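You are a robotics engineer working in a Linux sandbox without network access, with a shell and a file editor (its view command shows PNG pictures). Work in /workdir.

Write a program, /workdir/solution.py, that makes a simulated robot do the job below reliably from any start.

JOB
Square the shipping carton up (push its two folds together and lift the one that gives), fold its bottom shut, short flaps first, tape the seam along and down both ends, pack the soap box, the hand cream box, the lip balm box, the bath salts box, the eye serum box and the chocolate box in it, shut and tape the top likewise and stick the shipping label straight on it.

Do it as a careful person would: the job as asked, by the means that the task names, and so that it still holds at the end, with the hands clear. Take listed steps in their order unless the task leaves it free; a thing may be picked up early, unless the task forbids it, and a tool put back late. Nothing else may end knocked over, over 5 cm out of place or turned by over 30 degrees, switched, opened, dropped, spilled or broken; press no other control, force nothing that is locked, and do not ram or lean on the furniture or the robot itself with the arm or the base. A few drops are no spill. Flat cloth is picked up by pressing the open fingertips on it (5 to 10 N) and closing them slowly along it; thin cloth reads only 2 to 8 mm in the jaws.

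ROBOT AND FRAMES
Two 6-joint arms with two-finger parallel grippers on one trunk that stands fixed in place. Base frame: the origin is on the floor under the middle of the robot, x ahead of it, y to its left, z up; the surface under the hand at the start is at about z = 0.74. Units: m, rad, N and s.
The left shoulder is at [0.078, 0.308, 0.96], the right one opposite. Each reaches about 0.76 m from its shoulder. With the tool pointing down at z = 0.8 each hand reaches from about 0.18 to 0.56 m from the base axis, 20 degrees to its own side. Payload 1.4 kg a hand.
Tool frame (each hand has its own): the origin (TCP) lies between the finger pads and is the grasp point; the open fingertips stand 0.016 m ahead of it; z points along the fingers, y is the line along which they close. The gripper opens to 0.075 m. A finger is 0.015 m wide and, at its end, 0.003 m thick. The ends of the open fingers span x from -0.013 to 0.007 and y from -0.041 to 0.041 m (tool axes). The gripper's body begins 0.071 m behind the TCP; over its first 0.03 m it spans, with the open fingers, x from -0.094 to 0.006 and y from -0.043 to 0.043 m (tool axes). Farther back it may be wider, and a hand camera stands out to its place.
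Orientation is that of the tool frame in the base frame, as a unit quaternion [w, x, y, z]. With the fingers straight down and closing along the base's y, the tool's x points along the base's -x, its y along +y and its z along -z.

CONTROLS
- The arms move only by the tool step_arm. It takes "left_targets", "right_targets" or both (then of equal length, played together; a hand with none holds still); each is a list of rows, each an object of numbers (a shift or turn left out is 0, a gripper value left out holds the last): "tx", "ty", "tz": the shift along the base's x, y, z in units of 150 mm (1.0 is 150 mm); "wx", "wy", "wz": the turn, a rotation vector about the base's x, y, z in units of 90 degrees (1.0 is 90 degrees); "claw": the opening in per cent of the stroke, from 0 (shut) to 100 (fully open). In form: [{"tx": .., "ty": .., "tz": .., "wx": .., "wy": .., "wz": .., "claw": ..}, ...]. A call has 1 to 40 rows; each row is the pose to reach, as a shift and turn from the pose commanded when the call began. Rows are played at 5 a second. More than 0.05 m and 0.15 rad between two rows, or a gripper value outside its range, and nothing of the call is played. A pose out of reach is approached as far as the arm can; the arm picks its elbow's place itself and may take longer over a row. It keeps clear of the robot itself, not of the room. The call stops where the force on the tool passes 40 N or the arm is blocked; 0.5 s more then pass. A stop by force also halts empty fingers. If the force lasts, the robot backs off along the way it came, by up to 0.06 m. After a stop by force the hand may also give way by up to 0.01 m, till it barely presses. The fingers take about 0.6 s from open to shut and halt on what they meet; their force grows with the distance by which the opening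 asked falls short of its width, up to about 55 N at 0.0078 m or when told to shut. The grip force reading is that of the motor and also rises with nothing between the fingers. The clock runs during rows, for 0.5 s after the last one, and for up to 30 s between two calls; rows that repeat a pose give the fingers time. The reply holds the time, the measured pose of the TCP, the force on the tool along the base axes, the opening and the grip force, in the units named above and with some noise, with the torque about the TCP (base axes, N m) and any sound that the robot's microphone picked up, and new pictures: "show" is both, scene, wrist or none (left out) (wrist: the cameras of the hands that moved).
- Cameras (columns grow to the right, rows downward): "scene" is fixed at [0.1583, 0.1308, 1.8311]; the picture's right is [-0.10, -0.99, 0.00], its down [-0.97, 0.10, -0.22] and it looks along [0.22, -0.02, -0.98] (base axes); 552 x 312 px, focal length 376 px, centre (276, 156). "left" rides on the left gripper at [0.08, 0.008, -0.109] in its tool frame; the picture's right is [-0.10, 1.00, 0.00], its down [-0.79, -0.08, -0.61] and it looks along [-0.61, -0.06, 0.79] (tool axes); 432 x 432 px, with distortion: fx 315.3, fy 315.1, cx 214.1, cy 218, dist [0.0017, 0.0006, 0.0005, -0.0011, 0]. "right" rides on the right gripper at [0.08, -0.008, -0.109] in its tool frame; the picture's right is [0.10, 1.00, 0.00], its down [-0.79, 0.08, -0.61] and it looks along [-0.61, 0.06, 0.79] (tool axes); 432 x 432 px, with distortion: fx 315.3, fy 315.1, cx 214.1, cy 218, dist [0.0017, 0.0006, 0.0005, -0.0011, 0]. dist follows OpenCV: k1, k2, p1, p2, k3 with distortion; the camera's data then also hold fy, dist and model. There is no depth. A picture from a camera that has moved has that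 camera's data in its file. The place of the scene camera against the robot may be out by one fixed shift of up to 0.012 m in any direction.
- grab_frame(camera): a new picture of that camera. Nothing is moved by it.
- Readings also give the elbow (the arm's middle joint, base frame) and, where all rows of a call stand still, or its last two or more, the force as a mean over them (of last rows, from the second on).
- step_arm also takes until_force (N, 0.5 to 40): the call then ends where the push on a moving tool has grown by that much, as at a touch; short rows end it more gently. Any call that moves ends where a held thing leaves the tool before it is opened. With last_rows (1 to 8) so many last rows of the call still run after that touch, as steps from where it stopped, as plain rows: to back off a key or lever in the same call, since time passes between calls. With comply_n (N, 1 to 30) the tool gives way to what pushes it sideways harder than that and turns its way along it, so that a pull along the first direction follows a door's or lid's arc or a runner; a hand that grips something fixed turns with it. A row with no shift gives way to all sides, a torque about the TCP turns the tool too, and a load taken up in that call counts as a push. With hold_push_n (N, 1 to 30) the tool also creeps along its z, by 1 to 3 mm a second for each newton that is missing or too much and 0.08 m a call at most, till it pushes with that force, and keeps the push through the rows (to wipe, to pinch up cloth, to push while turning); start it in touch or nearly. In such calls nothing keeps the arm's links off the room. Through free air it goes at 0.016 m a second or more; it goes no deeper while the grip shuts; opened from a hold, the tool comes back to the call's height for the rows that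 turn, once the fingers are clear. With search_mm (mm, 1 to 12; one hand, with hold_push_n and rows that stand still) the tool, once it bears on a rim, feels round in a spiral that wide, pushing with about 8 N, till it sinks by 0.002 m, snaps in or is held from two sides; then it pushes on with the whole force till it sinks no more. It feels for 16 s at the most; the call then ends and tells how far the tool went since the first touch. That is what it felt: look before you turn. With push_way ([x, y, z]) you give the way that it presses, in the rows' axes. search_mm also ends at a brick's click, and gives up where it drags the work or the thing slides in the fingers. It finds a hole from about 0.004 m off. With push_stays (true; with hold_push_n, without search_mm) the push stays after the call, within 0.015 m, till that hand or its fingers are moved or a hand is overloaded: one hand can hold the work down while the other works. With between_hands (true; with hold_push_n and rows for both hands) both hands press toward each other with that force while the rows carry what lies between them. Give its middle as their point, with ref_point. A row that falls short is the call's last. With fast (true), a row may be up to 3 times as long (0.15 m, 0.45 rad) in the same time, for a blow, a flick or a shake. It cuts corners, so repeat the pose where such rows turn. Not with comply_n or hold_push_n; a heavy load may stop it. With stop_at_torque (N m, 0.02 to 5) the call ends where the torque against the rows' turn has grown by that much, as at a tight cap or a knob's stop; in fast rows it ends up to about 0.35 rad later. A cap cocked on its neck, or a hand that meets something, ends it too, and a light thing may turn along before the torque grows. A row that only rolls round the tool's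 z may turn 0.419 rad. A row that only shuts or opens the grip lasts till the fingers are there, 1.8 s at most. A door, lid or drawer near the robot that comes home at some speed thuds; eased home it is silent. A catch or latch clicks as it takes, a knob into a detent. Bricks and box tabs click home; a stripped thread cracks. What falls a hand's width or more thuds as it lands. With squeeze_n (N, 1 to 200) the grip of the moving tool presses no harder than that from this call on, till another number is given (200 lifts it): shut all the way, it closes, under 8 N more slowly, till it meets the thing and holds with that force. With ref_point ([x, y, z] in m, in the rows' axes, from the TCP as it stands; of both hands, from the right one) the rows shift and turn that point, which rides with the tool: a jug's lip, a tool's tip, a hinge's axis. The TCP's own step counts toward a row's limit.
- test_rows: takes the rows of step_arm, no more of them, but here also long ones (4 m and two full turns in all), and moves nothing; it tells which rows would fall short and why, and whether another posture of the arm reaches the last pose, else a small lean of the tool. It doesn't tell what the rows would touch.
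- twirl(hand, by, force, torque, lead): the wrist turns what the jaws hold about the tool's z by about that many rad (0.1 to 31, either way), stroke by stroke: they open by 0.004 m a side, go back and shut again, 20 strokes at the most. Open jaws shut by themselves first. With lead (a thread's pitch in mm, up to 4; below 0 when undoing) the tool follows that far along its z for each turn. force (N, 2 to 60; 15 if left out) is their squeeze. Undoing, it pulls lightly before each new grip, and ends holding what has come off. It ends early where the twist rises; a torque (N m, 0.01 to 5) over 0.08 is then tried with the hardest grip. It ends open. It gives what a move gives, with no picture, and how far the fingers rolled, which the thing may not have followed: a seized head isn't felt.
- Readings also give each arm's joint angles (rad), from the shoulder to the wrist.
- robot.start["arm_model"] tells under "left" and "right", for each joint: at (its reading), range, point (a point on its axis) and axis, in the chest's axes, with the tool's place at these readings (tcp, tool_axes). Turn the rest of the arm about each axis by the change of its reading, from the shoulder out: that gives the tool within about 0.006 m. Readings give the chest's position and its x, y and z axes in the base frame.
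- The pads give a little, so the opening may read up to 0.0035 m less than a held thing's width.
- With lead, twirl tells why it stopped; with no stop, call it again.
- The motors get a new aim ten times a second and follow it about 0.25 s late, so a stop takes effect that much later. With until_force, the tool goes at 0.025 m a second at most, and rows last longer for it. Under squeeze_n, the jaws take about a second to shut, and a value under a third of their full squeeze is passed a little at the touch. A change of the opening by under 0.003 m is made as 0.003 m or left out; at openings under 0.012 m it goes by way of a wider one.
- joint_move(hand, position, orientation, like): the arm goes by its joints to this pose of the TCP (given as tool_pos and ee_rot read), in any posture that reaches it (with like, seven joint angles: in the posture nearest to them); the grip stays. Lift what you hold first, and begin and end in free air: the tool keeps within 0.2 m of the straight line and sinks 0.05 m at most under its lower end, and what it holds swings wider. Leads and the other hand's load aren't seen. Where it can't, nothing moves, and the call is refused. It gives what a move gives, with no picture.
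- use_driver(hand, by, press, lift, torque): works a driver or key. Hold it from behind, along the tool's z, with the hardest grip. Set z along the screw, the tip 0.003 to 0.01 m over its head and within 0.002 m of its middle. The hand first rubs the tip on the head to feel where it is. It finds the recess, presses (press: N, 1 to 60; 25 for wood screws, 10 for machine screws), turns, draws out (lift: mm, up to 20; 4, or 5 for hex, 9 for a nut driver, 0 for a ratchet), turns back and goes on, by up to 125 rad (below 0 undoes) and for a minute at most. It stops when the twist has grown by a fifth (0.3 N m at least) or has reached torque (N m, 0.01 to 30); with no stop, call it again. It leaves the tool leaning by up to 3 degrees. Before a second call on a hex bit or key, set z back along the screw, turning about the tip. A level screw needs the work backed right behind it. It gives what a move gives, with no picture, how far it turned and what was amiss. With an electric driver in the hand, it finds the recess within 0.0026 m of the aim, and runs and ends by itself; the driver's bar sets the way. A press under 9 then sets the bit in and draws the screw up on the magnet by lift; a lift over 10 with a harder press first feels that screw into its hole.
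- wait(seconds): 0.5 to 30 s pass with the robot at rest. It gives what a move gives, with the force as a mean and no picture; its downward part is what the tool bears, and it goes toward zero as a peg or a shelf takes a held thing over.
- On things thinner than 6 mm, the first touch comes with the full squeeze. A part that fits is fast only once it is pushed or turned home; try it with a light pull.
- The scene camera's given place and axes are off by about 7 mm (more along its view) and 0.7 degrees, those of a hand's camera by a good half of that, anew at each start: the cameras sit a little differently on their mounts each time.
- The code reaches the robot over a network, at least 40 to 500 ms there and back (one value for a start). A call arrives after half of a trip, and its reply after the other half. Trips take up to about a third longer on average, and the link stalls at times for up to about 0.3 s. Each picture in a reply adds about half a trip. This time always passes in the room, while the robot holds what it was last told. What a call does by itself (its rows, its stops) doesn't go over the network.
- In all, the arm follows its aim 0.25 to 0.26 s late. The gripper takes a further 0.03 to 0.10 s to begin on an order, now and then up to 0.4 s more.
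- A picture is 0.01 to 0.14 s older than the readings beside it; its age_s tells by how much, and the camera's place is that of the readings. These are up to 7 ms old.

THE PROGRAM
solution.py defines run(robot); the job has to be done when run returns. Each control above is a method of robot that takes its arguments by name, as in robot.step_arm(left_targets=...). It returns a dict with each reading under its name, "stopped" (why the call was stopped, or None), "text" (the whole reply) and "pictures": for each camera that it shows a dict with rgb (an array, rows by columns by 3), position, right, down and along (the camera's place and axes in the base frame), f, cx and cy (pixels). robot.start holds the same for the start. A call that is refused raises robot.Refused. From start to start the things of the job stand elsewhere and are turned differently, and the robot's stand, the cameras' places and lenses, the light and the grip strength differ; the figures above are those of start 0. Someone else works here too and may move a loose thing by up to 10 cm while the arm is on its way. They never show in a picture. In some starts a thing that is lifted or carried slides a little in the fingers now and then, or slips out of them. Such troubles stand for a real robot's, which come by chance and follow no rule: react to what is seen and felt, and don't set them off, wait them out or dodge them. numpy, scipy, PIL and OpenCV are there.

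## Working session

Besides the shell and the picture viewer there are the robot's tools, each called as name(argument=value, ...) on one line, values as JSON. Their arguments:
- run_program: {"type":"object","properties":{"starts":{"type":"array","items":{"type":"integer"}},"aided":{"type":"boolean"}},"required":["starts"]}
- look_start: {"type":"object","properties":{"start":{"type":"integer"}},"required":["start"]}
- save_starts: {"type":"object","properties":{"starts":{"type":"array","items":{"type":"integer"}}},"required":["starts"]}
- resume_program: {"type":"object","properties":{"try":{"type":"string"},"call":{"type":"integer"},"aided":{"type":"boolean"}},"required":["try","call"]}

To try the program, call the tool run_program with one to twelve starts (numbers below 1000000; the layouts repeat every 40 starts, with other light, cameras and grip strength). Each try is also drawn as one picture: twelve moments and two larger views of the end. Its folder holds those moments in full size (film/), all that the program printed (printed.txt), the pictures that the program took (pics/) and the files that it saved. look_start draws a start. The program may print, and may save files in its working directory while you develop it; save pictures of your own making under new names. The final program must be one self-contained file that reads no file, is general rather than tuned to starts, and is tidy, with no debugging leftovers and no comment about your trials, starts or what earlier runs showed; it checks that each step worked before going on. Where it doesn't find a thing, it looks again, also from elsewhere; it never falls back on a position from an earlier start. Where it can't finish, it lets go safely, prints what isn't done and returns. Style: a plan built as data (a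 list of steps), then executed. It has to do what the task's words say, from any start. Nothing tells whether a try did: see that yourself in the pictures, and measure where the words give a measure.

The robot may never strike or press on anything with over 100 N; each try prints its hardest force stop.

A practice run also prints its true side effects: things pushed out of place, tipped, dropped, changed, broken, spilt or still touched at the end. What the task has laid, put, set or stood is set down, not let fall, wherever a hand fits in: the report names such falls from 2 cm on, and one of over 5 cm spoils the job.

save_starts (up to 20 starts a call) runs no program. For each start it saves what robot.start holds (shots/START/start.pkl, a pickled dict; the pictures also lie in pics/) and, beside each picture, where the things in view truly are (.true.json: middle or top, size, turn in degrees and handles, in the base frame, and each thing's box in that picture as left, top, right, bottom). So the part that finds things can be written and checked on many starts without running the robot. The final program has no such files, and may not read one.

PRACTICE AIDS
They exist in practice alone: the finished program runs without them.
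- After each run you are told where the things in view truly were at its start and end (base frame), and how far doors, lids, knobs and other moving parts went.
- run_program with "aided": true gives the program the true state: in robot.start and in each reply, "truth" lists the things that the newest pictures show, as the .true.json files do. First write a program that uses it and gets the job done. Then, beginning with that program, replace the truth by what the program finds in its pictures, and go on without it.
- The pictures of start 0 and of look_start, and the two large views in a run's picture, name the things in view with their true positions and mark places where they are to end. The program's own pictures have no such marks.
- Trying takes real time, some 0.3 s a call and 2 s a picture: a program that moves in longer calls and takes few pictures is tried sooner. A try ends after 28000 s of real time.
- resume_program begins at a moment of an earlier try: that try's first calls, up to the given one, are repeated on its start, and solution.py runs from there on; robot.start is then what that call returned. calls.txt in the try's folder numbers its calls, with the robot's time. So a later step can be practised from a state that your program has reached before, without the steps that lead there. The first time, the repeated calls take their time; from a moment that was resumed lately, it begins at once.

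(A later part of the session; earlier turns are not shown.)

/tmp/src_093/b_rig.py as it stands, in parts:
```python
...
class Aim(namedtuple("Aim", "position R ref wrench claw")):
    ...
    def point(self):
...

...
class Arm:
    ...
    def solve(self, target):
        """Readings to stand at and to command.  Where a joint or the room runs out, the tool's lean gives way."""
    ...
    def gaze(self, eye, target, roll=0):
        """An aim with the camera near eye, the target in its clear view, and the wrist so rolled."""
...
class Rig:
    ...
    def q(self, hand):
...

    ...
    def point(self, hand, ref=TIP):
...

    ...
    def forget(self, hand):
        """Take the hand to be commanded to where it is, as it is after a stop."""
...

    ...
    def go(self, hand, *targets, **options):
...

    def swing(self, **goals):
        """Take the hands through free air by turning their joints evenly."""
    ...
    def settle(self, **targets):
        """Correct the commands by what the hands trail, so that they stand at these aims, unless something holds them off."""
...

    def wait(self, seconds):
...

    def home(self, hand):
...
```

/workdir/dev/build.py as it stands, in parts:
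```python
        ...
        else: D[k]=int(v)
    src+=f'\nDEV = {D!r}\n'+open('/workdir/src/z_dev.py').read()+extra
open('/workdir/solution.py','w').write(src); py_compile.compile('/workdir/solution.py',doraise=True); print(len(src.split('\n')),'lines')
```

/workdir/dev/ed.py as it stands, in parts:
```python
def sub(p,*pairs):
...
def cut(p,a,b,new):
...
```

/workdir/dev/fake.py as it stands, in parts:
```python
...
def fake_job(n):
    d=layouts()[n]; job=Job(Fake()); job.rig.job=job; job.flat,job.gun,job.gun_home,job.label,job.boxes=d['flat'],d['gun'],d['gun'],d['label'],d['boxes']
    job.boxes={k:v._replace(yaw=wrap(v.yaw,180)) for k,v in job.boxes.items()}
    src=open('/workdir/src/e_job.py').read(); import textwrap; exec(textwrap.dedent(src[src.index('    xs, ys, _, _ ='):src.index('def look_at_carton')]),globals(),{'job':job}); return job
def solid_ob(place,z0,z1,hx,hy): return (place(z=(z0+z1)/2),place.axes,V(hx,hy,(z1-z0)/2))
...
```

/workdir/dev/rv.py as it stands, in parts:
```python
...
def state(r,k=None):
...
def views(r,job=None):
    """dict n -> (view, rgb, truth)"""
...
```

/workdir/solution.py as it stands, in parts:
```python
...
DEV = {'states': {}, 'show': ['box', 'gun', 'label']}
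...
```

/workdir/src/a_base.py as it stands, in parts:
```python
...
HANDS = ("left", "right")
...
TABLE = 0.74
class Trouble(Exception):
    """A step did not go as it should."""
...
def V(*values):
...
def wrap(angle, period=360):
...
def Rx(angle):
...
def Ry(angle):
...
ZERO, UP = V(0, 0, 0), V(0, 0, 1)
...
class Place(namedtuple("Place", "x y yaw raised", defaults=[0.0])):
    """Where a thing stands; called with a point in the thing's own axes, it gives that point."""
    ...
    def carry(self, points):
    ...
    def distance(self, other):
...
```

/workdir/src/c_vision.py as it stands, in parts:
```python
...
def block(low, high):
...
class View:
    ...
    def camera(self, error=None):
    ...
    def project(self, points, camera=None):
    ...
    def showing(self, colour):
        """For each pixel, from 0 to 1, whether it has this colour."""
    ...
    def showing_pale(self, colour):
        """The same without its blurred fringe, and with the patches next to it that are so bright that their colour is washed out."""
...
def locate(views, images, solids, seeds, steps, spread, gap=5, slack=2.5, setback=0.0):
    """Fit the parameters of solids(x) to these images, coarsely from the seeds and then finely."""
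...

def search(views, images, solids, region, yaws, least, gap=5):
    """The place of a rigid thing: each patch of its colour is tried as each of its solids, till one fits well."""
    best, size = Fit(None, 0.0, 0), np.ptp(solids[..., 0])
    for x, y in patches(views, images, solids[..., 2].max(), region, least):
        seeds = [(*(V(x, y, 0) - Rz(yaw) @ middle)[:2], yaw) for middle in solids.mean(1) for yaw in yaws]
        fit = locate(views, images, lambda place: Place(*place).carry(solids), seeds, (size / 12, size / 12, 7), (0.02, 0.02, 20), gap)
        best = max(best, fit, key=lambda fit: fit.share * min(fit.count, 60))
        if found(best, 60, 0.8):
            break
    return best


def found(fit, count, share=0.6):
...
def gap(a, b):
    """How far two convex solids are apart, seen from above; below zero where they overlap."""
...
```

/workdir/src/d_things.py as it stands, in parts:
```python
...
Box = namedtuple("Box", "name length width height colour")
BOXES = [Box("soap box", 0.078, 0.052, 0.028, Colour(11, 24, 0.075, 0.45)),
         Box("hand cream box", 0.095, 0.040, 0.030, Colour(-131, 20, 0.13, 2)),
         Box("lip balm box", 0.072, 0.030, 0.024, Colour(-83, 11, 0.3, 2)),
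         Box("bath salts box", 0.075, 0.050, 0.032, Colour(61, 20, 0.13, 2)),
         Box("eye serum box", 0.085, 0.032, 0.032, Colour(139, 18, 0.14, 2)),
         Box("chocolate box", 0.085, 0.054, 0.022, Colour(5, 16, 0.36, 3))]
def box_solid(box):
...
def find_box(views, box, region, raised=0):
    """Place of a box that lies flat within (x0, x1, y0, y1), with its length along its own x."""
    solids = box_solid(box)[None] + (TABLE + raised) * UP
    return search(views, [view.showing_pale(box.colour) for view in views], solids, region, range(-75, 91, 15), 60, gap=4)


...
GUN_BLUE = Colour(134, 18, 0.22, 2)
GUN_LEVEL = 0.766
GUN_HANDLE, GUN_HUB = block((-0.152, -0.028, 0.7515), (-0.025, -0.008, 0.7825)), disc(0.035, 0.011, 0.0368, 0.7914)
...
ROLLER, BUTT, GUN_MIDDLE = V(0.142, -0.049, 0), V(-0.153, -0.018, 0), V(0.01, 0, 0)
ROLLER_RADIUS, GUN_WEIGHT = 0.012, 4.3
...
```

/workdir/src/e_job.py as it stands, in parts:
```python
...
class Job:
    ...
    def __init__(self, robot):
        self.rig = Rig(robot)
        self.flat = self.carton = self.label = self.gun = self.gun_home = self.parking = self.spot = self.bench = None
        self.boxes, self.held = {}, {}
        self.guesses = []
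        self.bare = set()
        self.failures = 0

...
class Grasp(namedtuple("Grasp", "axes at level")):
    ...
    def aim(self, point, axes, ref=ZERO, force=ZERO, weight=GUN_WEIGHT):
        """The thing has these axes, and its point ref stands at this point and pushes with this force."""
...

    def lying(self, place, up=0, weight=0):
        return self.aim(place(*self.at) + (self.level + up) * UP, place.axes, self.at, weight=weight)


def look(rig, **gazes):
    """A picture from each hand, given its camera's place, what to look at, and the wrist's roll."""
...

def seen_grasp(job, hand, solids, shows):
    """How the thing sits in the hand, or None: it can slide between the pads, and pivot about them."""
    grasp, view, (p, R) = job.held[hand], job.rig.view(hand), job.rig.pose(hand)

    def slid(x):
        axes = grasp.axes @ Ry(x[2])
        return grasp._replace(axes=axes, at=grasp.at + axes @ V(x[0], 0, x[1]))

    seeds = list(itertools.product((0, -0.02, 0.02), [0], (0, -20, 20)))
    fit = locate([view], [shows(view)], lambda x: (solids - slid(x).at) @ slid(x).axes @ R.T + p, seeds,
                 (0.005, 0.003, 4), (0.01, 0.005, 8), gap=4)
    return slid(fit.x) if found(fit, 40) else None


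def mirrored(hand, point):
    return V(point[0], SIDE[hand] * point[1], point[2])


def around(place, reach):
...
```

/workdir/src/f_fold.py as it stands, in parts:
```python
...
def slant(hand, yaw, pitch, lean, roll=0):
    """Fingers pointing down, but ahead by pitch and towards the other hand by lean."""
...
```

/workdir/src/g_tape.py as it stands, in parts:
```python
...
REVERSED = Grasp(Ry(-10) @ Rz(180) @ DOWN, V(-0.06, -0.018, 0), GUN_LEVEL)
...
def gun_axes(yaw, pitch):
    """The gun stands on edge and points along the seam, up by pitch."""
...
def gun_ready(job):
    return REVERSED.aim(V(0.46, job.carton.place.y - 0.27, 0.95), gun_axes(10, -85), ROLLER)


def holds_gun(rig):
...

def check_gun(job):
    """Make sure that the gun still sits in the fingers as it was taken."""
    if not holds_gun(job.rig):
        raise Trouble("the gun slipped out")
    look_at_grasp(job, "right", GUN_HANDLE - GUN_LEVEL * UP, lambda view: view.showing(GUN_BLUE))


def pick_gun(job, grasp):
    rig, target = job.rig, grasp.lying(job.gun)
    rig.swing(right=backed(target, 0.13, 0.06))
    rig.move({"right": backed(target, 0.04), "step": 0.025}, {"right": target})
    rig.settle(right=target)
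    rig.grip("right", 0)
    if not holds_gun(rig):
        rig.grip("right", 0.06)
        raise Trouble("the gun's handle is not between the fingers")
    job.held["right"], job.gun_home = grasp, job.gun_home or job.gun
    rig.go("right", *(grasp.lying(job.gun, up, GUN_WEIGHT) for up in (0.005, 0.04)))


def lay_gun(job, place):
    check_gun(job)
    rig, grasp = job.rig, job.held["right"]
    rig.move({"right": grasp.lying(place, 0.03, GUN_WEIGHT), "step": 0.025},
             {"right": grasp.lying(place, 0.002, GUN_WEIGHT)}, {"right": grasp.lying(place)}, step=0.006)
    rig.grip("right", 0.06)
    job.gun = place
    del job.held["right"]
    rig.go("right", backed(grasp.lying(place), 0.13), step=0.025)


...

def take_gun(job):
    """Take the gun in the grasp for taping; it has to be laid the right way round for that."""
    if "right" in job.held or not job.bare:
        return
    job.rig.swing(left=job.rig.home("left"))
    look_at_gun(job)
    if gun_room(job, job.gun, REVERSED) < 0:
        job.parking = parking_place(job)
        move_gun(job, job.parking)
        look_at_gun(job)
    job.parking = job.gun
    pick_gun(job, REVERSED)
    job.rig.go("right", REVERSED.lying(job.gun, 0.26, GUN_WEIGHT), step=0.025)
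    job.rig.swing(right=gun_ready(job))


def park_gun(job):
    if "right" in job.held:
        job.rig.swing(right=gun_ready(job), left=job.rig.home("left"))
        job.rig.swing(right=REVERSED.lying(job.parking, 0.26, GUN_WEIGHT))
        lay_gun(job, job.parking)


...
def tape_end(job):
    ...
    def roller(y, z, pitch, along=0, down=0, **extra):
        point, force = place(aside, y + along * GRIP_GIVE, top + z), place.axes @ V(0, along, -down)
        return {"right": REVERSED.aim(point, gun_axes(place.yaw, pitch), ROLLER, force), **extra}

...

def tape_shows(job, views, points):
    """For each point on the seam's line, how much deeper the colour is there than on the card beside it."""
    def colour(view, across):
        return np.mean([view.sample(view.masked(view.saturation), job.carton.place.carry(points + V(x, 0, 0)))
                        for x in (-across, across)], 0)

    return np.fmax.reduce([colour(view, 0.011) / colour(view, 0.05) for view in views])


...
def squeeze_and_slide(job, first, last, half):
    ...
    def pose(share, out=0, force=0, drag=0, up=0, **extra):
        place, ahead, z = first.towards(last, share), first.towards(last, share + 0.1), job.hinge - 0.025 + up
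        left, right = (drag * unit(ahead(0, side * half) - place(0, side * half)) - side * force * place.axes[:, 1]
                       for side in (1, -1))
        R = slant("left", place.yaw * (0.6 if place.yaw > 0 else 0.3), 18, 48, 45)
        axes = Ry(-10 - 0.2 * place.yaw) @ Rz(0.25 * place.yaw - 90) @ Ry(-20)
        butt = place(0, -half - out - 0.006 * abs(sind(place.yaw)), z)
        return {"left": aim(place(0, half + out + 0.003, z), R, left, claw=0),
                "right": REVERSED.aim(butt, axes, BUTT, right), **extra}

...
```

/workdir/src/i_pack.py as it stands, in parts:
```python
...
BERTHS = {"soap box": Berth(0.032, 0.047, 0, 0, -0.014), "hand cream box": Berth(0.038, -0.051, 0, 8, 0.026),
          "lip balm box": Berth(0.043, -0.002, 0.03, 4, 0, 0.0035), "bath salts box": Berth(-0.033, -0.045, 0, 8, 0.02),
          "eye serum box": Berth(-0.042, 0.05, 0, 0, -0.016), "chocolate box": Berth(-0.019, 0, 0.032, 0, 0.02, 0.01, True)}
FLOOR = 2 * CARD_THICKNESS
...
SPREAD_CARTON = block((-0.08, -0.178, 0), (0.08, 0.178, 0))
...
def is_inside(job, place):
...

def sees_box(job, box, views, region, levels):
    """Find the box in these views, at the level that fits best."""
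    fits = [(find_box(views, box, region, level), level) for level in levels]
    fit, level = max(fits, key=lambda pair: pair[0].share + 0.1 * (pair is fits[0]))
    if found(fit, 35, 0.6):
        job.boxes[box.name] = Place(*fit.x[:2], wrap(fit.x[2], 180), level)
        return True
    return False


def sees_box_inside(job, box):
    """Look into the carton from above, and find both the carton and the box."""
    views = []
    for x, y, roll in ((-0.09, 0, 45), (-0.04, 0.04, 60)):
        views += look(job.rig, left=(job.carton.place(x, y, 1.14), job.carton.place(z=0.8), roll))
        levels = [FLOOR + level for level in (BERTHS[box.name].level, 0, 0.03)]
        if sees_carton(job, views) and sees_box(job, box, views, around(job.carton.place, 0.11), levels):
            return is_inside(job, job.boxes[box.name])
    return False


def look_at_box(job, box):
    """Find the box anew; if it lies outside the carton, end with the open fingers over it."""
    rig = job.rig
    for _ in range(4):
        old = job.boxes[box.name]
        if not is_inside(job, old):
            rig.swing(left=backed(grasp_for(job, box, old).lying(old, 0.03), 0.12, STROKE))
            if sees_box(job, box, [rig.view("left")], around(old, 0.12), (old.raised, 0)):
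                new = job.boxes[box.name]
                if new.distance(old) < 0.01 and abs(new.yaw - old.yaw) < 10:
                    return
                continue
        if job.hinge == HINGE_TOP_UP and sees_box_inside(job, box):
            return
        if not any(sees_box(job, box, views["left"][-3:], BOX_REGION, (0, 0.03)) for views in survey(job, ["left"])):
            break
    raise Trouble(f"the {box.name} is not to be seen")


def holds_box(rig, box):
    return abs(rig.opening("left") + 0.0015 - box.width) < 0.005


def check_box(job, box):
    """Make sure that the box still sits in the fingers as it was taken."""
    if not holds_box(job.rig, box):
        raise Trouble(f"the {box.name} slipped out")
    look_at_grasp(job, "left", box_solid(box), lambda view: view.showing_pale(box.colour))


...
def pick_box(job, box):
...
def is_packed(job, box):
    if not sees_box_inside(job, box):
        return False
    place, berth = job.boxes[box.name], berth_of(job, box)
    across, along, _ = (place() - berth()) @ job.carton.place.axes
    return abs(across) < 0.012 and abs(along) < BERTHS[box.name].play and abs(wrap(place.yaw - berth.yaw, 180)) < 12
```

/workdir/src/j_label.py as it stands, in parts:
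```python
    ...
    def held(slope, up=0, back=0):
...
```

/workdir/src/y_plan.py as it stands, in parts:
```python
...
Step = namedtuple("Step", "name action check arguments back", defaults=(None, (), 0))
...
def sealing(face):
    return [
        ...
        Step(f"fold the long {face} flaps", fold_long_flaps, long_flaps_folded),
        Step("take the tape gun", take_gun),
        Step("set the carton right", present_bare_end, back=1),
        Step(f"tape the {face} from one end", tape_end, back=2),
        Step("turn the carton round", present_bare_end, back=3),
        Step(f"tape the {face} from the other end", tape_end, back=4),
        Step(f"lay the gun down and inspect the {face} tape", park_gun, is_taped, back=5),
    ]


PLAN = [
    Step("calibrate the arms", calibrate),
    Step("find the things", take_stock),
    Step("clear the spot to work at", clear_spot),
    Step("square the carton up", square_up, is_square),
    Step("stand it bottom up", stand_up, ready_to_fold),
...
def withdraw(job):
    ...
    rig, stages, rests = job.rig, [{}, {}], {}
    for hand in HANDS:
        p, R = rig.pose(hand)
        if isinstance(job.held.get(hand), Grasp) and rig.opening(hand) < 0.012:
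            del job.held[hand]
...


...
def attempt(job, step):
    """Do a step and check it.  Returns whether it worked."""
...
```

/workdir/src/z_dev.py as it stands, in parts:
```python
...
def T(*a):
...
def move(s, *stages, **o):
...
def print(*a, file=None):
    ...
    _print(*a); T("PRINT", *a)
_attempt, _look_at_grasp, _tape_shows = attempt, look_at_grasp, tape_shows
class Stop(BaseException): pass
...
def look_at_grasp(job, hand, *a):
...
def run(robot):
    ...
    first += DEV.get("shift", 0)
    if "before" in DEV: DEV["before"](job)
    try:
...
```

```bash
cd /workdir; cat > /tmp/e5.py <<'EOF'
exec(open('/workdir/dev/ed.py').read())
cut('src/e_job.py','def seen_grasp','def mirrored','''def seen_grasp(job, hand, grasp, solid, view, image):
    """How a thing that was taken with this grasp sits in the hand now, if it shows: it can slide between the pads, and pivot."""
    p, R = job.rig.pose(hand)

    def solids(x):
        slid = grasp.slid(*x)
        return (solid[None] - slid.at) @ slid.axes @ R.T + p

    seeds = list(itertools.product((0, -0.02, 0.02), [0], (0, -20, 20)))
    fit = locate([view], [image], solids, seeds, (0.005, 0.003, 4), (0.01, 0.005, 8), gap=4, slack=3)
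    if not found(fit, 35):
        return None
    job.held[hand] = grasp.slid(*fit.x)
    return np.abs(fit.x)


'''.replace('seen_grasp','slippage').replace('"""How a thing that was taken with this grasp sits in the hand now, if it shows: it can slide between the pads, and pivot."""','"""See how a thing that was taken with this grasp sits in the hand now.  Returns how far it has slid and pivoted, if it shows."""'))
sub('src/e_job.py',('''    def lying(self''','''    def slid(self, aside, deeper, pivot):
        axes = self.axes @ Ry(pivot)
        return self._replace(axes=axes, at=self.at + axes @ V(aside, 0, deeper))

    def lying(self'''),('self.boxes, self.held = {}, {}','self.boxes, self.shapes, self.held = {}, {}, {}'))
cut('src/g_tape.py','def check_gun','def pick_gun','')
sub('src/g_tape.py',('''    check_gun(job)
    rig, grasp = job.rig, job.held["right"]
    rig.move({"right": grasp.lying(place, 0.03, GUN_WEIGHT), "step": 0.025},
             {"right": grasp.lying(place, 0.002, GUN_WEIGHT)}, {"right": grasp.lying(place)}, step=0.006)
''','''    rig, grasp = job.rig, job.held["right"]
    rig.move({"right": grasp.lying(place, 0.03, GUN_WEIGHT), "step": 0.025},
             {"right": grasp.lying(place, 0.002, GUN_WEIGHT)}, {"right": grasp.lying(place)}, step=0.006)
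    if not holds_gun(rig):
        raise Trouble("the gun slipped out")
'''),('    return REVERSED.aim(V(0.46, job.carton.place.y - 0.27, 0.95)','    return job.held["right"].aim(V(0.46, job.carton.place.y - 0.27, 0.95)'),
('''    if "right" in job.held or not job.bare:
        return
    job.rig.swing(left=job.rig.home("left"))''','''    job.rig.swing(left=job.rig.home("left"))'''),
('def take_gun(job):','def lift_gun(job):'),
('''def park_gun(job):''','''def take_gun(job):
    """Have the gun well seated in the hand: one that has pivoted in the fingers is laid down and taken anew."""
    rig = job.rig
    for _ in range(3):
        fresh = "right" not in job.held
        if fresh:
            lift_gun(job)
        handle = rig.point("right", ZERO) + 0.025 * UP
        view, = look(rig, left=(handle + V(-0.13, 0.3, 0.04), handle, -90))
        if not holds_gun(rig):
            raise Trouble("the gun slipped out")
        slip = slippage(job, "right", REVERSED, GUN_HANDLE - GUN_LEVEL * UP, view, view.showing(GUN_BLUE))
        if fresh if slip is None else (slip < (0.015, 0.012, 8)).all():
            return
        park_gun(job)
    raise Trouble("the gun does not stay put in the fingers")


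def park_gun(job):'''),
('job.rig.swing(right=REVERSED.lying(job.parking, 0.26, GUN_WEIGHT))','job.rig.swing(right=job.held["right"].lying(job.parking, 0.26, GUN_WEIGHT))'),
('    check_gun(job)\n    rig, place, top','    take_gun(job)\n    rig, place, top'),('        check_gun(job)\n','        take_gun(job)\n'),
('{"right": REVERSED.aim(point, gun_axes(place.yaw','{"right": job.held["right"].aim(point, gun_axes(place.yaw'),('"right": REVERSED.aim(butt','"right": job.held["right"].aim(butt'))
sub('src/y_plan.py',('''        Step("take the tape gun", take_gun),
''',''),(', present_bare_end, back=1)',', present_bare_end)'),('tape_end, back=2)','tape_end, back=1)'),(', present_bare_end, back=3)',', present_bare_end)'),('tape_end, back=4)','tape_end, back=1)'),('back=5)','back=4)'),
('''    for hand in HANDS:
        p, R = rig.pose(hand)
''','''    rig.wait(1)
    for hand in HANDS:
        p, R = rig.pose(hand)
'''))
cut('src/i_pack.py','def sees_box(','def sees_box_inside','''def sees_box(job, box, views, region, levels):
    """Find the box in these views: flat at one of these levels, or else on its side or its end at the lowest."""
    side, end = box._replace(width=box.height, height=box.width), Box(box.name, box.width, box.height, box.length, box.colour)
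    fits = []
    for shape, level in [(box, level) for level in levels] + [(side, min(levels)), (end, min(levels))]:
        fit = find_box(views, shape, region, level)
        if found(fit, 35) and (level == min(levels) or any(other.distance(Place(*fit.x)) < 0.065 and other.raised < level
                                                          for name, other in job.boxes.items() if name != box.name)):
            fits.append((fit.share + 0.1 * (not fits), shape, Place(*fit.x[:2], wrap(fit.x[2], 180), level)))
            if fits[0][0] > 1:
                break
    if fits:
        _, job.shapes[box.name], job.boxes[box.name] = max(fits)
    return bool(fits)


''')
sub('src/i_pack.py',('''def holds_box(''','''def topple(job, box):
    """Draw a fingertip over the top of a box that stands on its side or its end, so that it falls flat where there is room."""
    place, shape = job.boxes[box.name], job.shapes[box.name]
    inside, half = is_inside(job, place), shape.width / 2
    others = [job.boxes[other.name].carry(box_solid(other)) for other in BOXES if other != box]
    others += [] if inside else [(job.carton.place if job.carton else job.flat).carry(SPREAD_CARTON)]

    def room(way):
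        landing = place.carry(block((-shape.length / 2, way * half, 0), (shape.length / 2, way * (half + shape.height), 0)))
        middle = job.carton.place if inside else Place(0.44, 0.38, 0)
        return min(0.01, *(gap(landing, other) for other in others)) - (0.5 if inside else 0.1) * math.dist(landing.mean(0), middle())

    def tipped(angle, force, up=0):
        top = V(0, way * half, TABLE + place.raised + up) + Rx(-way * angle) @ V(0, -way * 0.007, shape.height)
        return aim(place(*top), slant("left", 0, 15, 0), -force * UP, claw=0)

    way = max((1, -1), key=room)
    job.rig.swing(left=tipped(0, 0, 0.17 - shape.height))
    job.rig.go("left", tipped(0, 0, 0.012), step=0.02)
    job.rig.settle(left=tipped(0, 0, 0.012))
    job.rig.go("left", tipped(0, 0), tipped(0, 2.5), tipped(20, 2), tipped(45, 1), tipped(55, 0, 0.02), step=0.005)
    job.rig.go("left", tipped(55, 0, 0.15), step=0.025)


def find_flat_box(job, box):
    for _ in range(3):
        look_at_box(job, box)
        if job.shapes[box.name] == box:
            return
        topple(job, box)
    raise Trouble(f"the {box.name} does not lie flat")


def holds_box('''),
('''    look_at_grasp(job, "left", box_solid(box), lambda view: view.showing_pale(box.colour))
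''','''    view = job.rig.view("left")
    return slippage(job, "left", job.held["left"], box_solid(box), view, view.showing_pale(box.colour))
'''),('def check_box(job, box):\n    """Make sure that the box still sits in the fingers as it was taken."""','def box_slippage(job, box):'),
('''    check_box(job, box)
    set_down''','''    box_slippage(job, box)
    set_down'''),
('''    check_box(job, box)
    over,''','''    slip = box_slippage(job, box)
    if slip is not None and (slip > (0.009, 0.009, 10)).any():
        raise Trouble(f"the {box.name} sits askew in the fingers")
    over,'''),
('            look_at_box(job, box)\n            pick_box','            find_flat_box(job, box)\n            pick_box'),
('    look_at_box(job, box)\n    place, berth','    find_flat_box(job, box)\n    place, berth'),
('        look_at_box(job, box)\n        pick_box(job, box)\n    rig.go','        find_flat_box(job, box)\n        pick_box(job, box)\n    rig.go'),
('    if not sees_box_inside(job, box):\n        return False','    if not sees_box_inside(job, box) or job.shapes[box.name] != box:\n        return False'),
('around(old, 0.12), (old.raised, 0)):','around(old, 0.12), sorted({old.raised, 0}, reverse=True)):'),
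("        levels = [FLOOR + level for level in (BERTHS[box.name].level, 0, 0.03)]\n","        levels = sorted({FLOOR + level for level in (0, BERTHS[box.name].level or 0.03)}, reverse=BERTHS[box.name].level > 0)\n"))
sub('src/c_vision.py',('def search(views, images, solids, region, yaws, least, gap=5):','def search(views, images, solids, region, yaws, least, gap=5, slack=2.5):'),('(0.02, 0.02, 20), gap)','(0.02, 0.02, 20), gap, slack)'))
sub('src/d_things.py',('range(-75, 91, 15), 60, gap=4)','range(-75, 91, 15), 60, 4, 3)'))
cut('src/z_dev.py','_attempt, _look_at_grasp','def tape_shows','''_attempt, _slippage, _tape_shows = attempt, slippage, tape_shows
class Stop(BaseException): pass
def slippage(job, hand, grasp, solid, *a):
    old = job.held[hand]; r = _slippage(job, hand, grasp, solid, *a); g = job.held[hand]; p, R = job.rig.pose(hand); note = ""
    t = next((t for t in SPY.truth or [] if "gun" in t["name"] and "centre" in t), None)
    if hand == "right" and t:
        true = (V(*t["centre"]) - p) @ R; seen = (V(0, 0, 0.003) - g.at) @ g.axes; note = f"true {(true * 1000).round(0)} seen {(seen * 1000).round(0)}"
        if DEV.get("guard") and np.abs(true - seen)[::2].max() > 0.008 and r is not None: job.held[hand] = old; note += " GUARD"; r = 0 * r
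    T("    GRASP", hand, r if r is None else (r * (1000, 1000, 1)).round(1), note); return r
''')
sub('src/z_dev.py',('''    if "before" in DEV''','''    if "at" in DEV:
        job.rig.reading.update(robot.start); SPY.n = DEV["at"]; job.rig.adrift = True
        for h in HANDS: job.rig.forget(h)
    if "before" in DEV'''),('''    try:
        rest =''','''    try:
        if "at" in DEV: attempt(job, Step("withdraw", withdraw))
        rest ='''))
EOF
python3 /tmp/e5.py; python3 dev/lint.py; cat > /tmp/p.py <<'EOF'
exec(open('/workdir/dev/rv.py').read())
for i,s in enumerate(PLAN): print(i,s.name[:22],end='; ')
print()
job=state('97_99',9); L=job.rig.arms['left']; vs=views('97_99',job); v0=next(v for v in vs.values() if v.arm.name=='left')
for cy in (0.035,0.095):
    job.carton=job.carton._replace(place=Place(0.41,cy,15)); a=gun_ready(job); h=a.position+0.025*UP
    for roll in (-90,-45,0,45,90):
        g=L.gaze(h+V(-0.13,0.3,0.04),h,roll); q=L.solve(g)[0]; v0.q=q
        pts=(np.array([(-0.152,-0.018,0),(-0.025,-0.018,0),(0.035,0,0),ROLLER])-REVERSED.at)@REVERSED.axes@a.R.T+a.position
        print(cy,roll,h.round(2),'tcp',g.position.round(2),'cam',v0.camera()[0].round(2),'q',q.round(2),v0.project(pts).round(0).tolist())
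EOF
python3 /tmp/p.py
```

```text
0 calibrate the arms; 1 find the things; 2 clear the spot to work; 3 square the carton up; 4 stand it bottom up; 5 fold the short bottom ; 6 fold the long bottom f; 7 set the carton right; 8 tape the bottom from o; 9 turn the carton round; 10 tape the bottom from t; 11 lay the gun down and i; 12 turn the carton over; 13 spread the short top f; 14 pack the soap box; 15 pack the hand cream bo; 16 pack the lip balm box; 17 pack the bath salts bo; 18 pack the eye serum box; 19 pack the chocolate box; 20 fold the short top fla; 21 fold the long top flap; 22 set the carton right; 23 tape the top from one ; 24 turn the carton round; 25 tape the top from the ; 26 lay the gun down and i; 27 put the tape gun back; 28 take the label; 29 lay the label on the c; 30 press the label down; 31 take the hands away; 
0.035 -90 [ 0.47 -0.28  1.17] tcp [ 0.35 -0.12  1.19] cam [0.34 0.02 1.22] q [ 1.18  0.06  1.69 -0.08  1.97 -1.57] [[287.0, 117.0], [160.0, 113.0], [109.0, 115.0], [-23.0, 99.0]]
0.035 -45 [ 0.47 -0.28  1.17] tcp [ 0.36 -0.12  1.22] cam [0.34 0.02 1.21] q [ 1.06  0.29  0.94  0.66  1.72 -0.79] [[262.0, 165.0], [178.0, 66.0], [136.0, 23.0], [30.0, -123.0]]
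0.035 0 [ 0.47 -0.28  1.17] tcp [ 0.38 -0.1   1.23] cam [0.34 0.02 1.2 ] q [ 0.79  0.5   0.5   0.94  1.23 -0.1 ] [[212.0, 178.0], [225.0, 48.0], [227.0, -21.0], [262.0, -230.0]]
0.035 45 [ 0.47 -0.28  1.17] tcp [ 0.42 -0.09  1.22] cam [0.34 0.02 1.21] q [0.57 0.55 0.73 0.62 0.74 0.79] [[161.0, 146.0], [273.0, 83.0], [323.0, 50.0], [469.0, -17.0]]
0.035 90 [ 0.47 -0.28  1.17] tcp [ 0.43 -0.08  1.2 ] cam [0.34 0.02 1.21] q [ 0.53  0.38  1.39 -0.17  0.65  1.57] [[152.0, 107.0], [278.0, 119.0], [331.0, 120.0], [458.0, 145.0]]
0.095 -90 [ 0.47 -0.22  1.17] tcp [ 0.35 -0.06  1.19] cam [0.34 0.08 1.22] q [ 1.11 -0.15  1.88 -0.07  1.89 -1.57] [[287.0, 118.0], [160.0, 112.0], [109.0, 113.0], [-23.0, 96.0]]
0.095 -45 [ 0.47 -0.22  1.17] tcp [ 0.36 -0.06  1.23] cam [0.34 0.08 1.21] q [ 0.95  0.08  1.18  0.64  1.61 -0.79] [[259.0, 167.0], [180.0, 64.0], [139.0, 19.0], [38.0, -133.0]]
0.095 0 [ 0.47 -0.22  1.17] tcp [ 0.4  -0.04  1.23] cam [0.34 0.08 1.21] q [ 0.61  0.47  0.5   1.05  0.99 -0.  ] [[198.0, 177.0], [239.0, 51.0], [256.0, -13.0], [332.0, -203.0]]
0.095 45 [ 0.47 -0.22  1.17] tcp [ 0.42 -0.03  1.22] cam [0.34 0.08 1.21] q [0.44 0.38 1.01 0.54 0.6  0.79] [[159.0, 142.0], [275.0, 87.0], [326.0, 58.0], [473.0, 3.0]]
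0.095 90 [ 0.47 -0.22  1.17] tcp [ 0.43 -0.02  1.2 ] cam [0.34 0.08 1.21] q [ 0.4   0.27  1.55 -0.2   0.52  1.57] [[152.0, 106.0], [278.0, 120.0], [331.0, 122.0], [457.0, 149.0]]
```

```bash
cd /workdir; sed -i 's/handle = rig.point("right", ZERO) + 0.025 \* UP/handle = rig.point("right", ZERO)/; s/handle + V(-0.13, 0.3, 0.04), handle, -90/handle + V(-0.13, 0.32, 0.07), handle, -90/' src/g_tape.py
python3 dev/build.py show=box,gun,label tries=4 guard=1; rm -rf /tmp/src_098; cp -r src /tmp/src_098
```

```text
2188 lines
```

run_program(starts=[41,45,46,48,50,52,55,57,63,66], aided=true)

```text
start 41: the program ran to its end; ended at 961 s after 403 calls; force stops 0; side effects: none; picture: runs/098_start41/film.png
truly, at the start (base frame, m): shipping carton middle [0.38, 0.086, 0.742], turned -80.0 degrees; soap box middle [0.246, 0.288, 0.754], turned -56.0 degrees; shipping carton inside top [0.339, 0.079, 0.818], turned -80.0 degrees; hand cream box middle [0.225, 0.41, 0.755], turned -115.0 degrees; lip balm box middle [0.354, 0.304, 0.752], turned -79.0 degrees; bath salts box middle [0.365, 0.385, 0.756], turned -81.0 degrees; eye serum box middle [0.484, 0.289, 0.756], turned -50.0 degrees; chocolate box middle [0.55, 0.386, 0.751], turned -86.0 degrees; shipping label middle [0.306, -0.421, 0.815], turned -97.0 degrees; shipping carton back bottom flap middle [0.322, -0.076, 0.751], turned to 0.0 degrees (shut 90.0, open 0.0); shipping carton front bottom flap middle [0.295, 0.071, 0.742], turned to 0.0 degrees (shut 90.0, open 0.0); shipping carton left bottom flap middle [0.293, 0.106, 0.748], turned to 0.0 degrees (shut 90.0, open 0.0); shipping carton back wall middle [0.407, -0.061, 0.751], turned to 178.0 degrees (shut 90.0, open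 0.0); shipping carton left wall middle [0.374, 0.121, 0.748], turned to 2.0 degrees (shut 90.0, open 0.0); shipping carton back top flap middle [0.492, -0.046, 0.751], turned to 0.0 degrees (shut 90.0, open 0.0); shipping carton left top flap middle [0.455, 0.135, 0.748], turned to 0.0 degrees (shut 90.0, open 0.0)
truly, at the end (base frame, m): shipping carton middle [0.391, -0.006, 0.79], turned 119.0 degrees; soap box middle [0.462, 0.092, 0.761], turned -151.0 degrees; shipping carton inside top [0.458, 0.031, 0.748], turned 119.0 degrees; hand cream box middle [0.509, 0.003, 0.762], turned -151.0 degrees; lip balm box middle [0.354, 0.304, 0.752], turned -79.0 degrees; bath salts box middle [0.364, 0.385, 0.756], turned -81.0 degrees; eye serum box middle [0.399, 0.469, 0.756], turned -90.0 degrees; chocolate box middle [0.55, 0.386, 0.751], turned -86.0 degrees; shipping label middle [0.306, -0.421, 0.815], turned -97.0 degrees; shipping carton right top flap middle [0.388, 0.159, 0.851], turned to -63.9 degrees (shut 90.0, open 0.0); shipping carton front top flap middle [0.391, -0.006, 0.876], turned to 0.5 degrees (shut 90.0, open 0.0); shipping carton right wall middle [0.405, 0.129, 0.79], turned to 89.9 degrees (shut 90.0, open 0.0); label feeder middle [0.332, -0.424, 0.777], turned -97.0 degrees; blue tape gun middle [0.434, -0.312, 0.769], turned -56.0 degrees; shipping carton right bottom flap middle [0.423, 0.095, 0.746], turned to 89.7 degrees (shut 90.0, open 0.0); shipping carton left top flap middle [0.528, -0.097, 0.852], turned to -62.9 degrees (shut 90.0, open 0.0)
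truly, parts that move: shipping carton back bottom flap turns from 90 (shut) to 0 (open) degrees: 0 at the start, -20.9 to 90.3 on the way, 89.9 at the end; shipping carton front bottom flap turns from 90 (shut) to 0 (open) degrees: 0 at the start, 0 to 90.3 on the way, 90.1 at the end; shipping carton left bottom flap turns from 90 (shut) to 0 (open) degrees: 0 at the start, 0 to 140.1 on the way, 89.7 at the end; shipping carton back wall turns from 90 (shut) to 0 (open) degrees: 178 at the start, 45 to 178 on the way, 90.1 at the end; shipping carton left wall turns from 90 (shut) to 0 (open) degrees: 2 at the start, 2 to 135 on the way, 89.9 at the end; shipping carton back top flap turns from 90 (shut) to 0 (open) degrees: 0 at the start, -6.8 to 1.4 on the way, 0.1 at the end; shipping carton left top flap turns from 90 (shut) to 0 (open) degrees: 0 at the start, -107.3 to 0 on the way, -62.9 at the end; shipping carton right bottom flap turns from 90 (shut) to 0 (open) degrees: -0 at the start, -0 to 138.9 on the way, 89.7 at the end
clear the spot to work at: the eye serum box is not between the fingers
turn the carton round: the carton does not come to the spot
pack the hand cream box: that did not work
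pack the hand cream box: the hand cream box does not lie flat
pack the hand cream box: the hand cream box does not lie flat
pack the hand cream box: the hand cream box does not lie flat
FAILED pack the hand cream box

start 45: the program ran to its end; ended at 1506 s after 505 calls; force stops 0; side effects: none; picture: runs/098_start45/film.png
truly, at the start (base frame, m): shipping carton middle [0.521, 0.146, 0.742], turned -86.0 degrees; soap box middle [0.402, 0.332, 0.754], turned -79.0 degrees; shipping carton inside top [0.479, 0.143, 0.818], turned -86.0 degrees; hand cream box middle [0.38, 0.459, 0.755], turned -64.0 degrees; lip balm box middle [0.523, 0.311, 0.752], turned -97.0 degrees; bath salts box middle [0.524, 0.43, 0.756], turned -85.0 degrees; eye serum box middle [0.669, 0.335, 0.756], turned -103.0 degrees; chocolate box middle [0.63, 0.469, 0.751], turned -117.0 degrees; shipping label middle [0.401, -0.418, 0.815], turned -100.0 degrees; shipping carton back bottom flap middle [0.446, -0.01, 0.751], turned to 0.0 degrees (shut 90.0, open 0.0); shipping carton right bottom flap middle [0.452, -0.045, 0.744], turned to -0.0 degrees (shut 90.0, open 0.0); shipping carton left bottom flap middle [0.436, 0.175, 0.748], turned to 0.0 degrees (shut 90.0, open 0.0); shipping carton front bottom flap middle [0.434, 0.14, 0.742], turned to 0.0 degrees (shut 90.0, open 0.0); shipping carton back wall middle [0.532, -0.003, 0.751], turned to 178.0 degrees (shut 90.0, open 0.0); shipping carton left wall middle [0.518, 0.181, 0.748], turned to 2.0 degrees (shut 90.0, open 0.0); blue tape gun middle [0.51, -0.211, 0.769], turned 11.0 degrees
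truly, at the end (base frame, m): shipping carton middle [0.344, 0.058, 0.79], turned 97.0 degrees; soap box middle [0.445, 0.122, 0.761], turned -172.0 degrees; shipping carton inside top [0.42, 0.068, 0.748], turned 97.0 degrees; hand cream box middle [0.459, 0.031, 0.762], turned -172.0 degrees; lip balm box middle [0.524, 0.317, 0.752], turned -103.0 degrees; bath salts box middle [0.524, 0.43, 0.756], turned -85.0 degrees; eye serum box middle [0.669, 0.335, 0.756], turned -103.0 degrees; chocolate box middle [0.63, 0.469, 0.751], turned -117.0 degrees; shipping label middle [0.401, -0.418, 0.815], turned -100.0 degrees; shipping carton front top flap middle [0.345, 0.059, 0.877], turned to 1.4 degrees (shut 90.0, open 0.0); shipping carton right top flap middle [0.399, 0.217, 0.85], turned to -65.8 degrees (shut 90.0, open 0.0); shipping carton right wall middle [0.405, 0.182, 0.79], turned to 87.4 degrees (shut 90.0, open 0.0); shipping carton left top flap middle [0.44, -0.073, 0.852], turned to -62.8 degrees (shut 90.0, open 0.0); shipping carton back top flap middle [0.496, 0.085, 0.876], turned to -1.4 degrees (shut 90.0, open 0.0); shipping carton right bottom flap middle [0.412, 0.145, 0.746], turned to 89.7 degrees (shut 90.0, open 0.0); blue tape gun middle [0.432, -0.219, 0.769], turned -40.0 degrees
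truly, parts that move: shipping carton back bottom flap turns from 90 (shut) to 0 (open) degrees: 0 at the start, -19.5 to 90.3 on the way, 89.9 at the end; shipping carton right bottom flap turns from 90 (shut) to 0 (open) degrees: -0 at the start, -0 to 138.8 on the way, 89.7 at the end; shipping carton left bottom flap turns from 90 (shut) to 0 (open) degrees: 0 at the start, 0 to 138.9 on the way, 89.7 at the end; shipping carton front bottom flap turns from 90 (shut) to 0 (open) degrees: 0 at the start, -1 to 90.3 on the way, 90 at the end; shipping carton back wall turns from 90 (shut) to 0 (open) degrees: 178 at the start, 45 to 178 on the way, 92.6 at the end; shipping carton left wall turns from 90 (shut) to 0 (open) degrees: 2 at the start, 2 to 135 on the way, 87.4 at the end; shipping carton left top flap turns from 90 (shut) to 0 (open) degrees: 0 at the start, -106.8 to 0 on the way, -62.8 at the end; shipping carton front top flap turns from 90 (shut) to 0 (open) degrees: 0 at the start, -1.4 to 1.7 on the way, 1.4 at the end
set the carton right: the carton does not come to the spot
set the carton right: the carton does not come to the spot
set the carton right: the carton does not come to the spot
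pack the hand cream box: that did not work
pack the hand cream box: the hand cream box does not lie flat
pack the hand cream box: the hand cream box does not lie flat
pack the hand cream box: the hand cream box does not lie flat
FAILED pack the hand cream box

start 46: the program ran to its end; ended at 888 s after 322 calls; force stops 0; side effects: none; picture: runs/098_start46/film.png
truly, at the start (base frame, m): shipping carton middle [0.541, 0.154, 0.742], turned -81.0 degrees; soap box middle [0.387, 0.334, 0.754], turned -61.0 degrees; shipping carton inside top [0.5, 0.147, 0.818], turned -81.0 degrees; hand cream box middle [0.373, 0.449, 0.755], turned -96.0 degrees; lip balm box middle [0.49, 0.336, 0.752], turned -106.0 degrees; bath salts box middle [0.531, 0.489, 0.756], turned -76.0 degrees; eye serum box middle [0.62, 0.399, 0.756], turned -88.0 degrees; chocolate box middle [0.666, 0.49, 0.751], turned -112.0 degrees; shipping label middle [0.534, -0.374, 0.815], turned -89.0 degrees; shipping carton back bottom flap middle [0.48, -0.008, 0.751], turned to 0.0 degrees (shut 90.0, open 0.0); shipping carton left bottom flap middle [0.454, 0.175, 0.748], turned to 0.0 degrees (shut 90.0, open 0.0); shipping carton right bottom flap middle [0.49, -0.042, 0.744], turned to -0.0 degrees (shut 90.0, open 0.0); shipping carton front bottom flap middle [0.456, 0.14, 0.742], turned to 0.0 degrees (shut 90.0, open 0.0); shipping carton left wall middle [0.536, 0.188, 0.748], turned to 2.0 degrees (shut 90.0, open 0.0); shipping carton back wall middle [0.565, 0.006, 0.751], turned to 178.0 degrees (shut 90.0, open 0.0); shipping carton left top flap middle [0.617, 0.201, 0.748], turned to 0.0 degrees (shut 90.0, open 0.0)
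truly, at the end (base frame, m): shipping carton middle [0.344, 0.063, 0.79], turned 99.0 degrees; soap box middle [0.443, 0.128, 0.761], turned -172.0 degrees; shipping carton inside top [0.42, 0.075, 0.748], turned 99.0 degrees; hand cream box middle [0.466, 0.035, 0.762], turned -170.0 degrees; lip balm box middle [0.49, 0.336, 0.752], turned -106.0 degrees; bath salts box middle [0.531, 0.489, 0.756], turned -76.0 degrees; eye serum box middle [0.62, 0.399, 0.756], turned -88.0 degrees; chocolate box middle [0.666, 0.49, 0.751], turned -112.0 degrees; shipping label middle [0.534, -0.374, 0.815], turned -89.0 degrees; shipping carton front top flap middle [0.346, 0.063, 0.877], turned to 1.4 degrees (shut 90.0, open 0.0); shipping carton right top flap middle [0.396, 0.222, 0.851], turned to -64.9 degrees (shut 90.0, open 0.0); shipping carton right wall middle [0.402, 0.188, 0.79], turned to 87.8 degrees (shut 90.0, open 0.0); blue tape gun middle [0.368, -0.277, 0.769], turned -81.0 degrees; shipping carton left top flap middle [0.444, -0.066, 0.852], turned to -63.2 degrees (shut 90.0, open 0.0); shipping carton back top flap middle [0.496, 0.093, 0.876], turned to -1.4 degrees (shut 90.0, open 0.0); shipping carton right bottom flap middle [0.41, 0.151, 0.746], turned to 89.7 degrees (shut 90.0, open 0.0)
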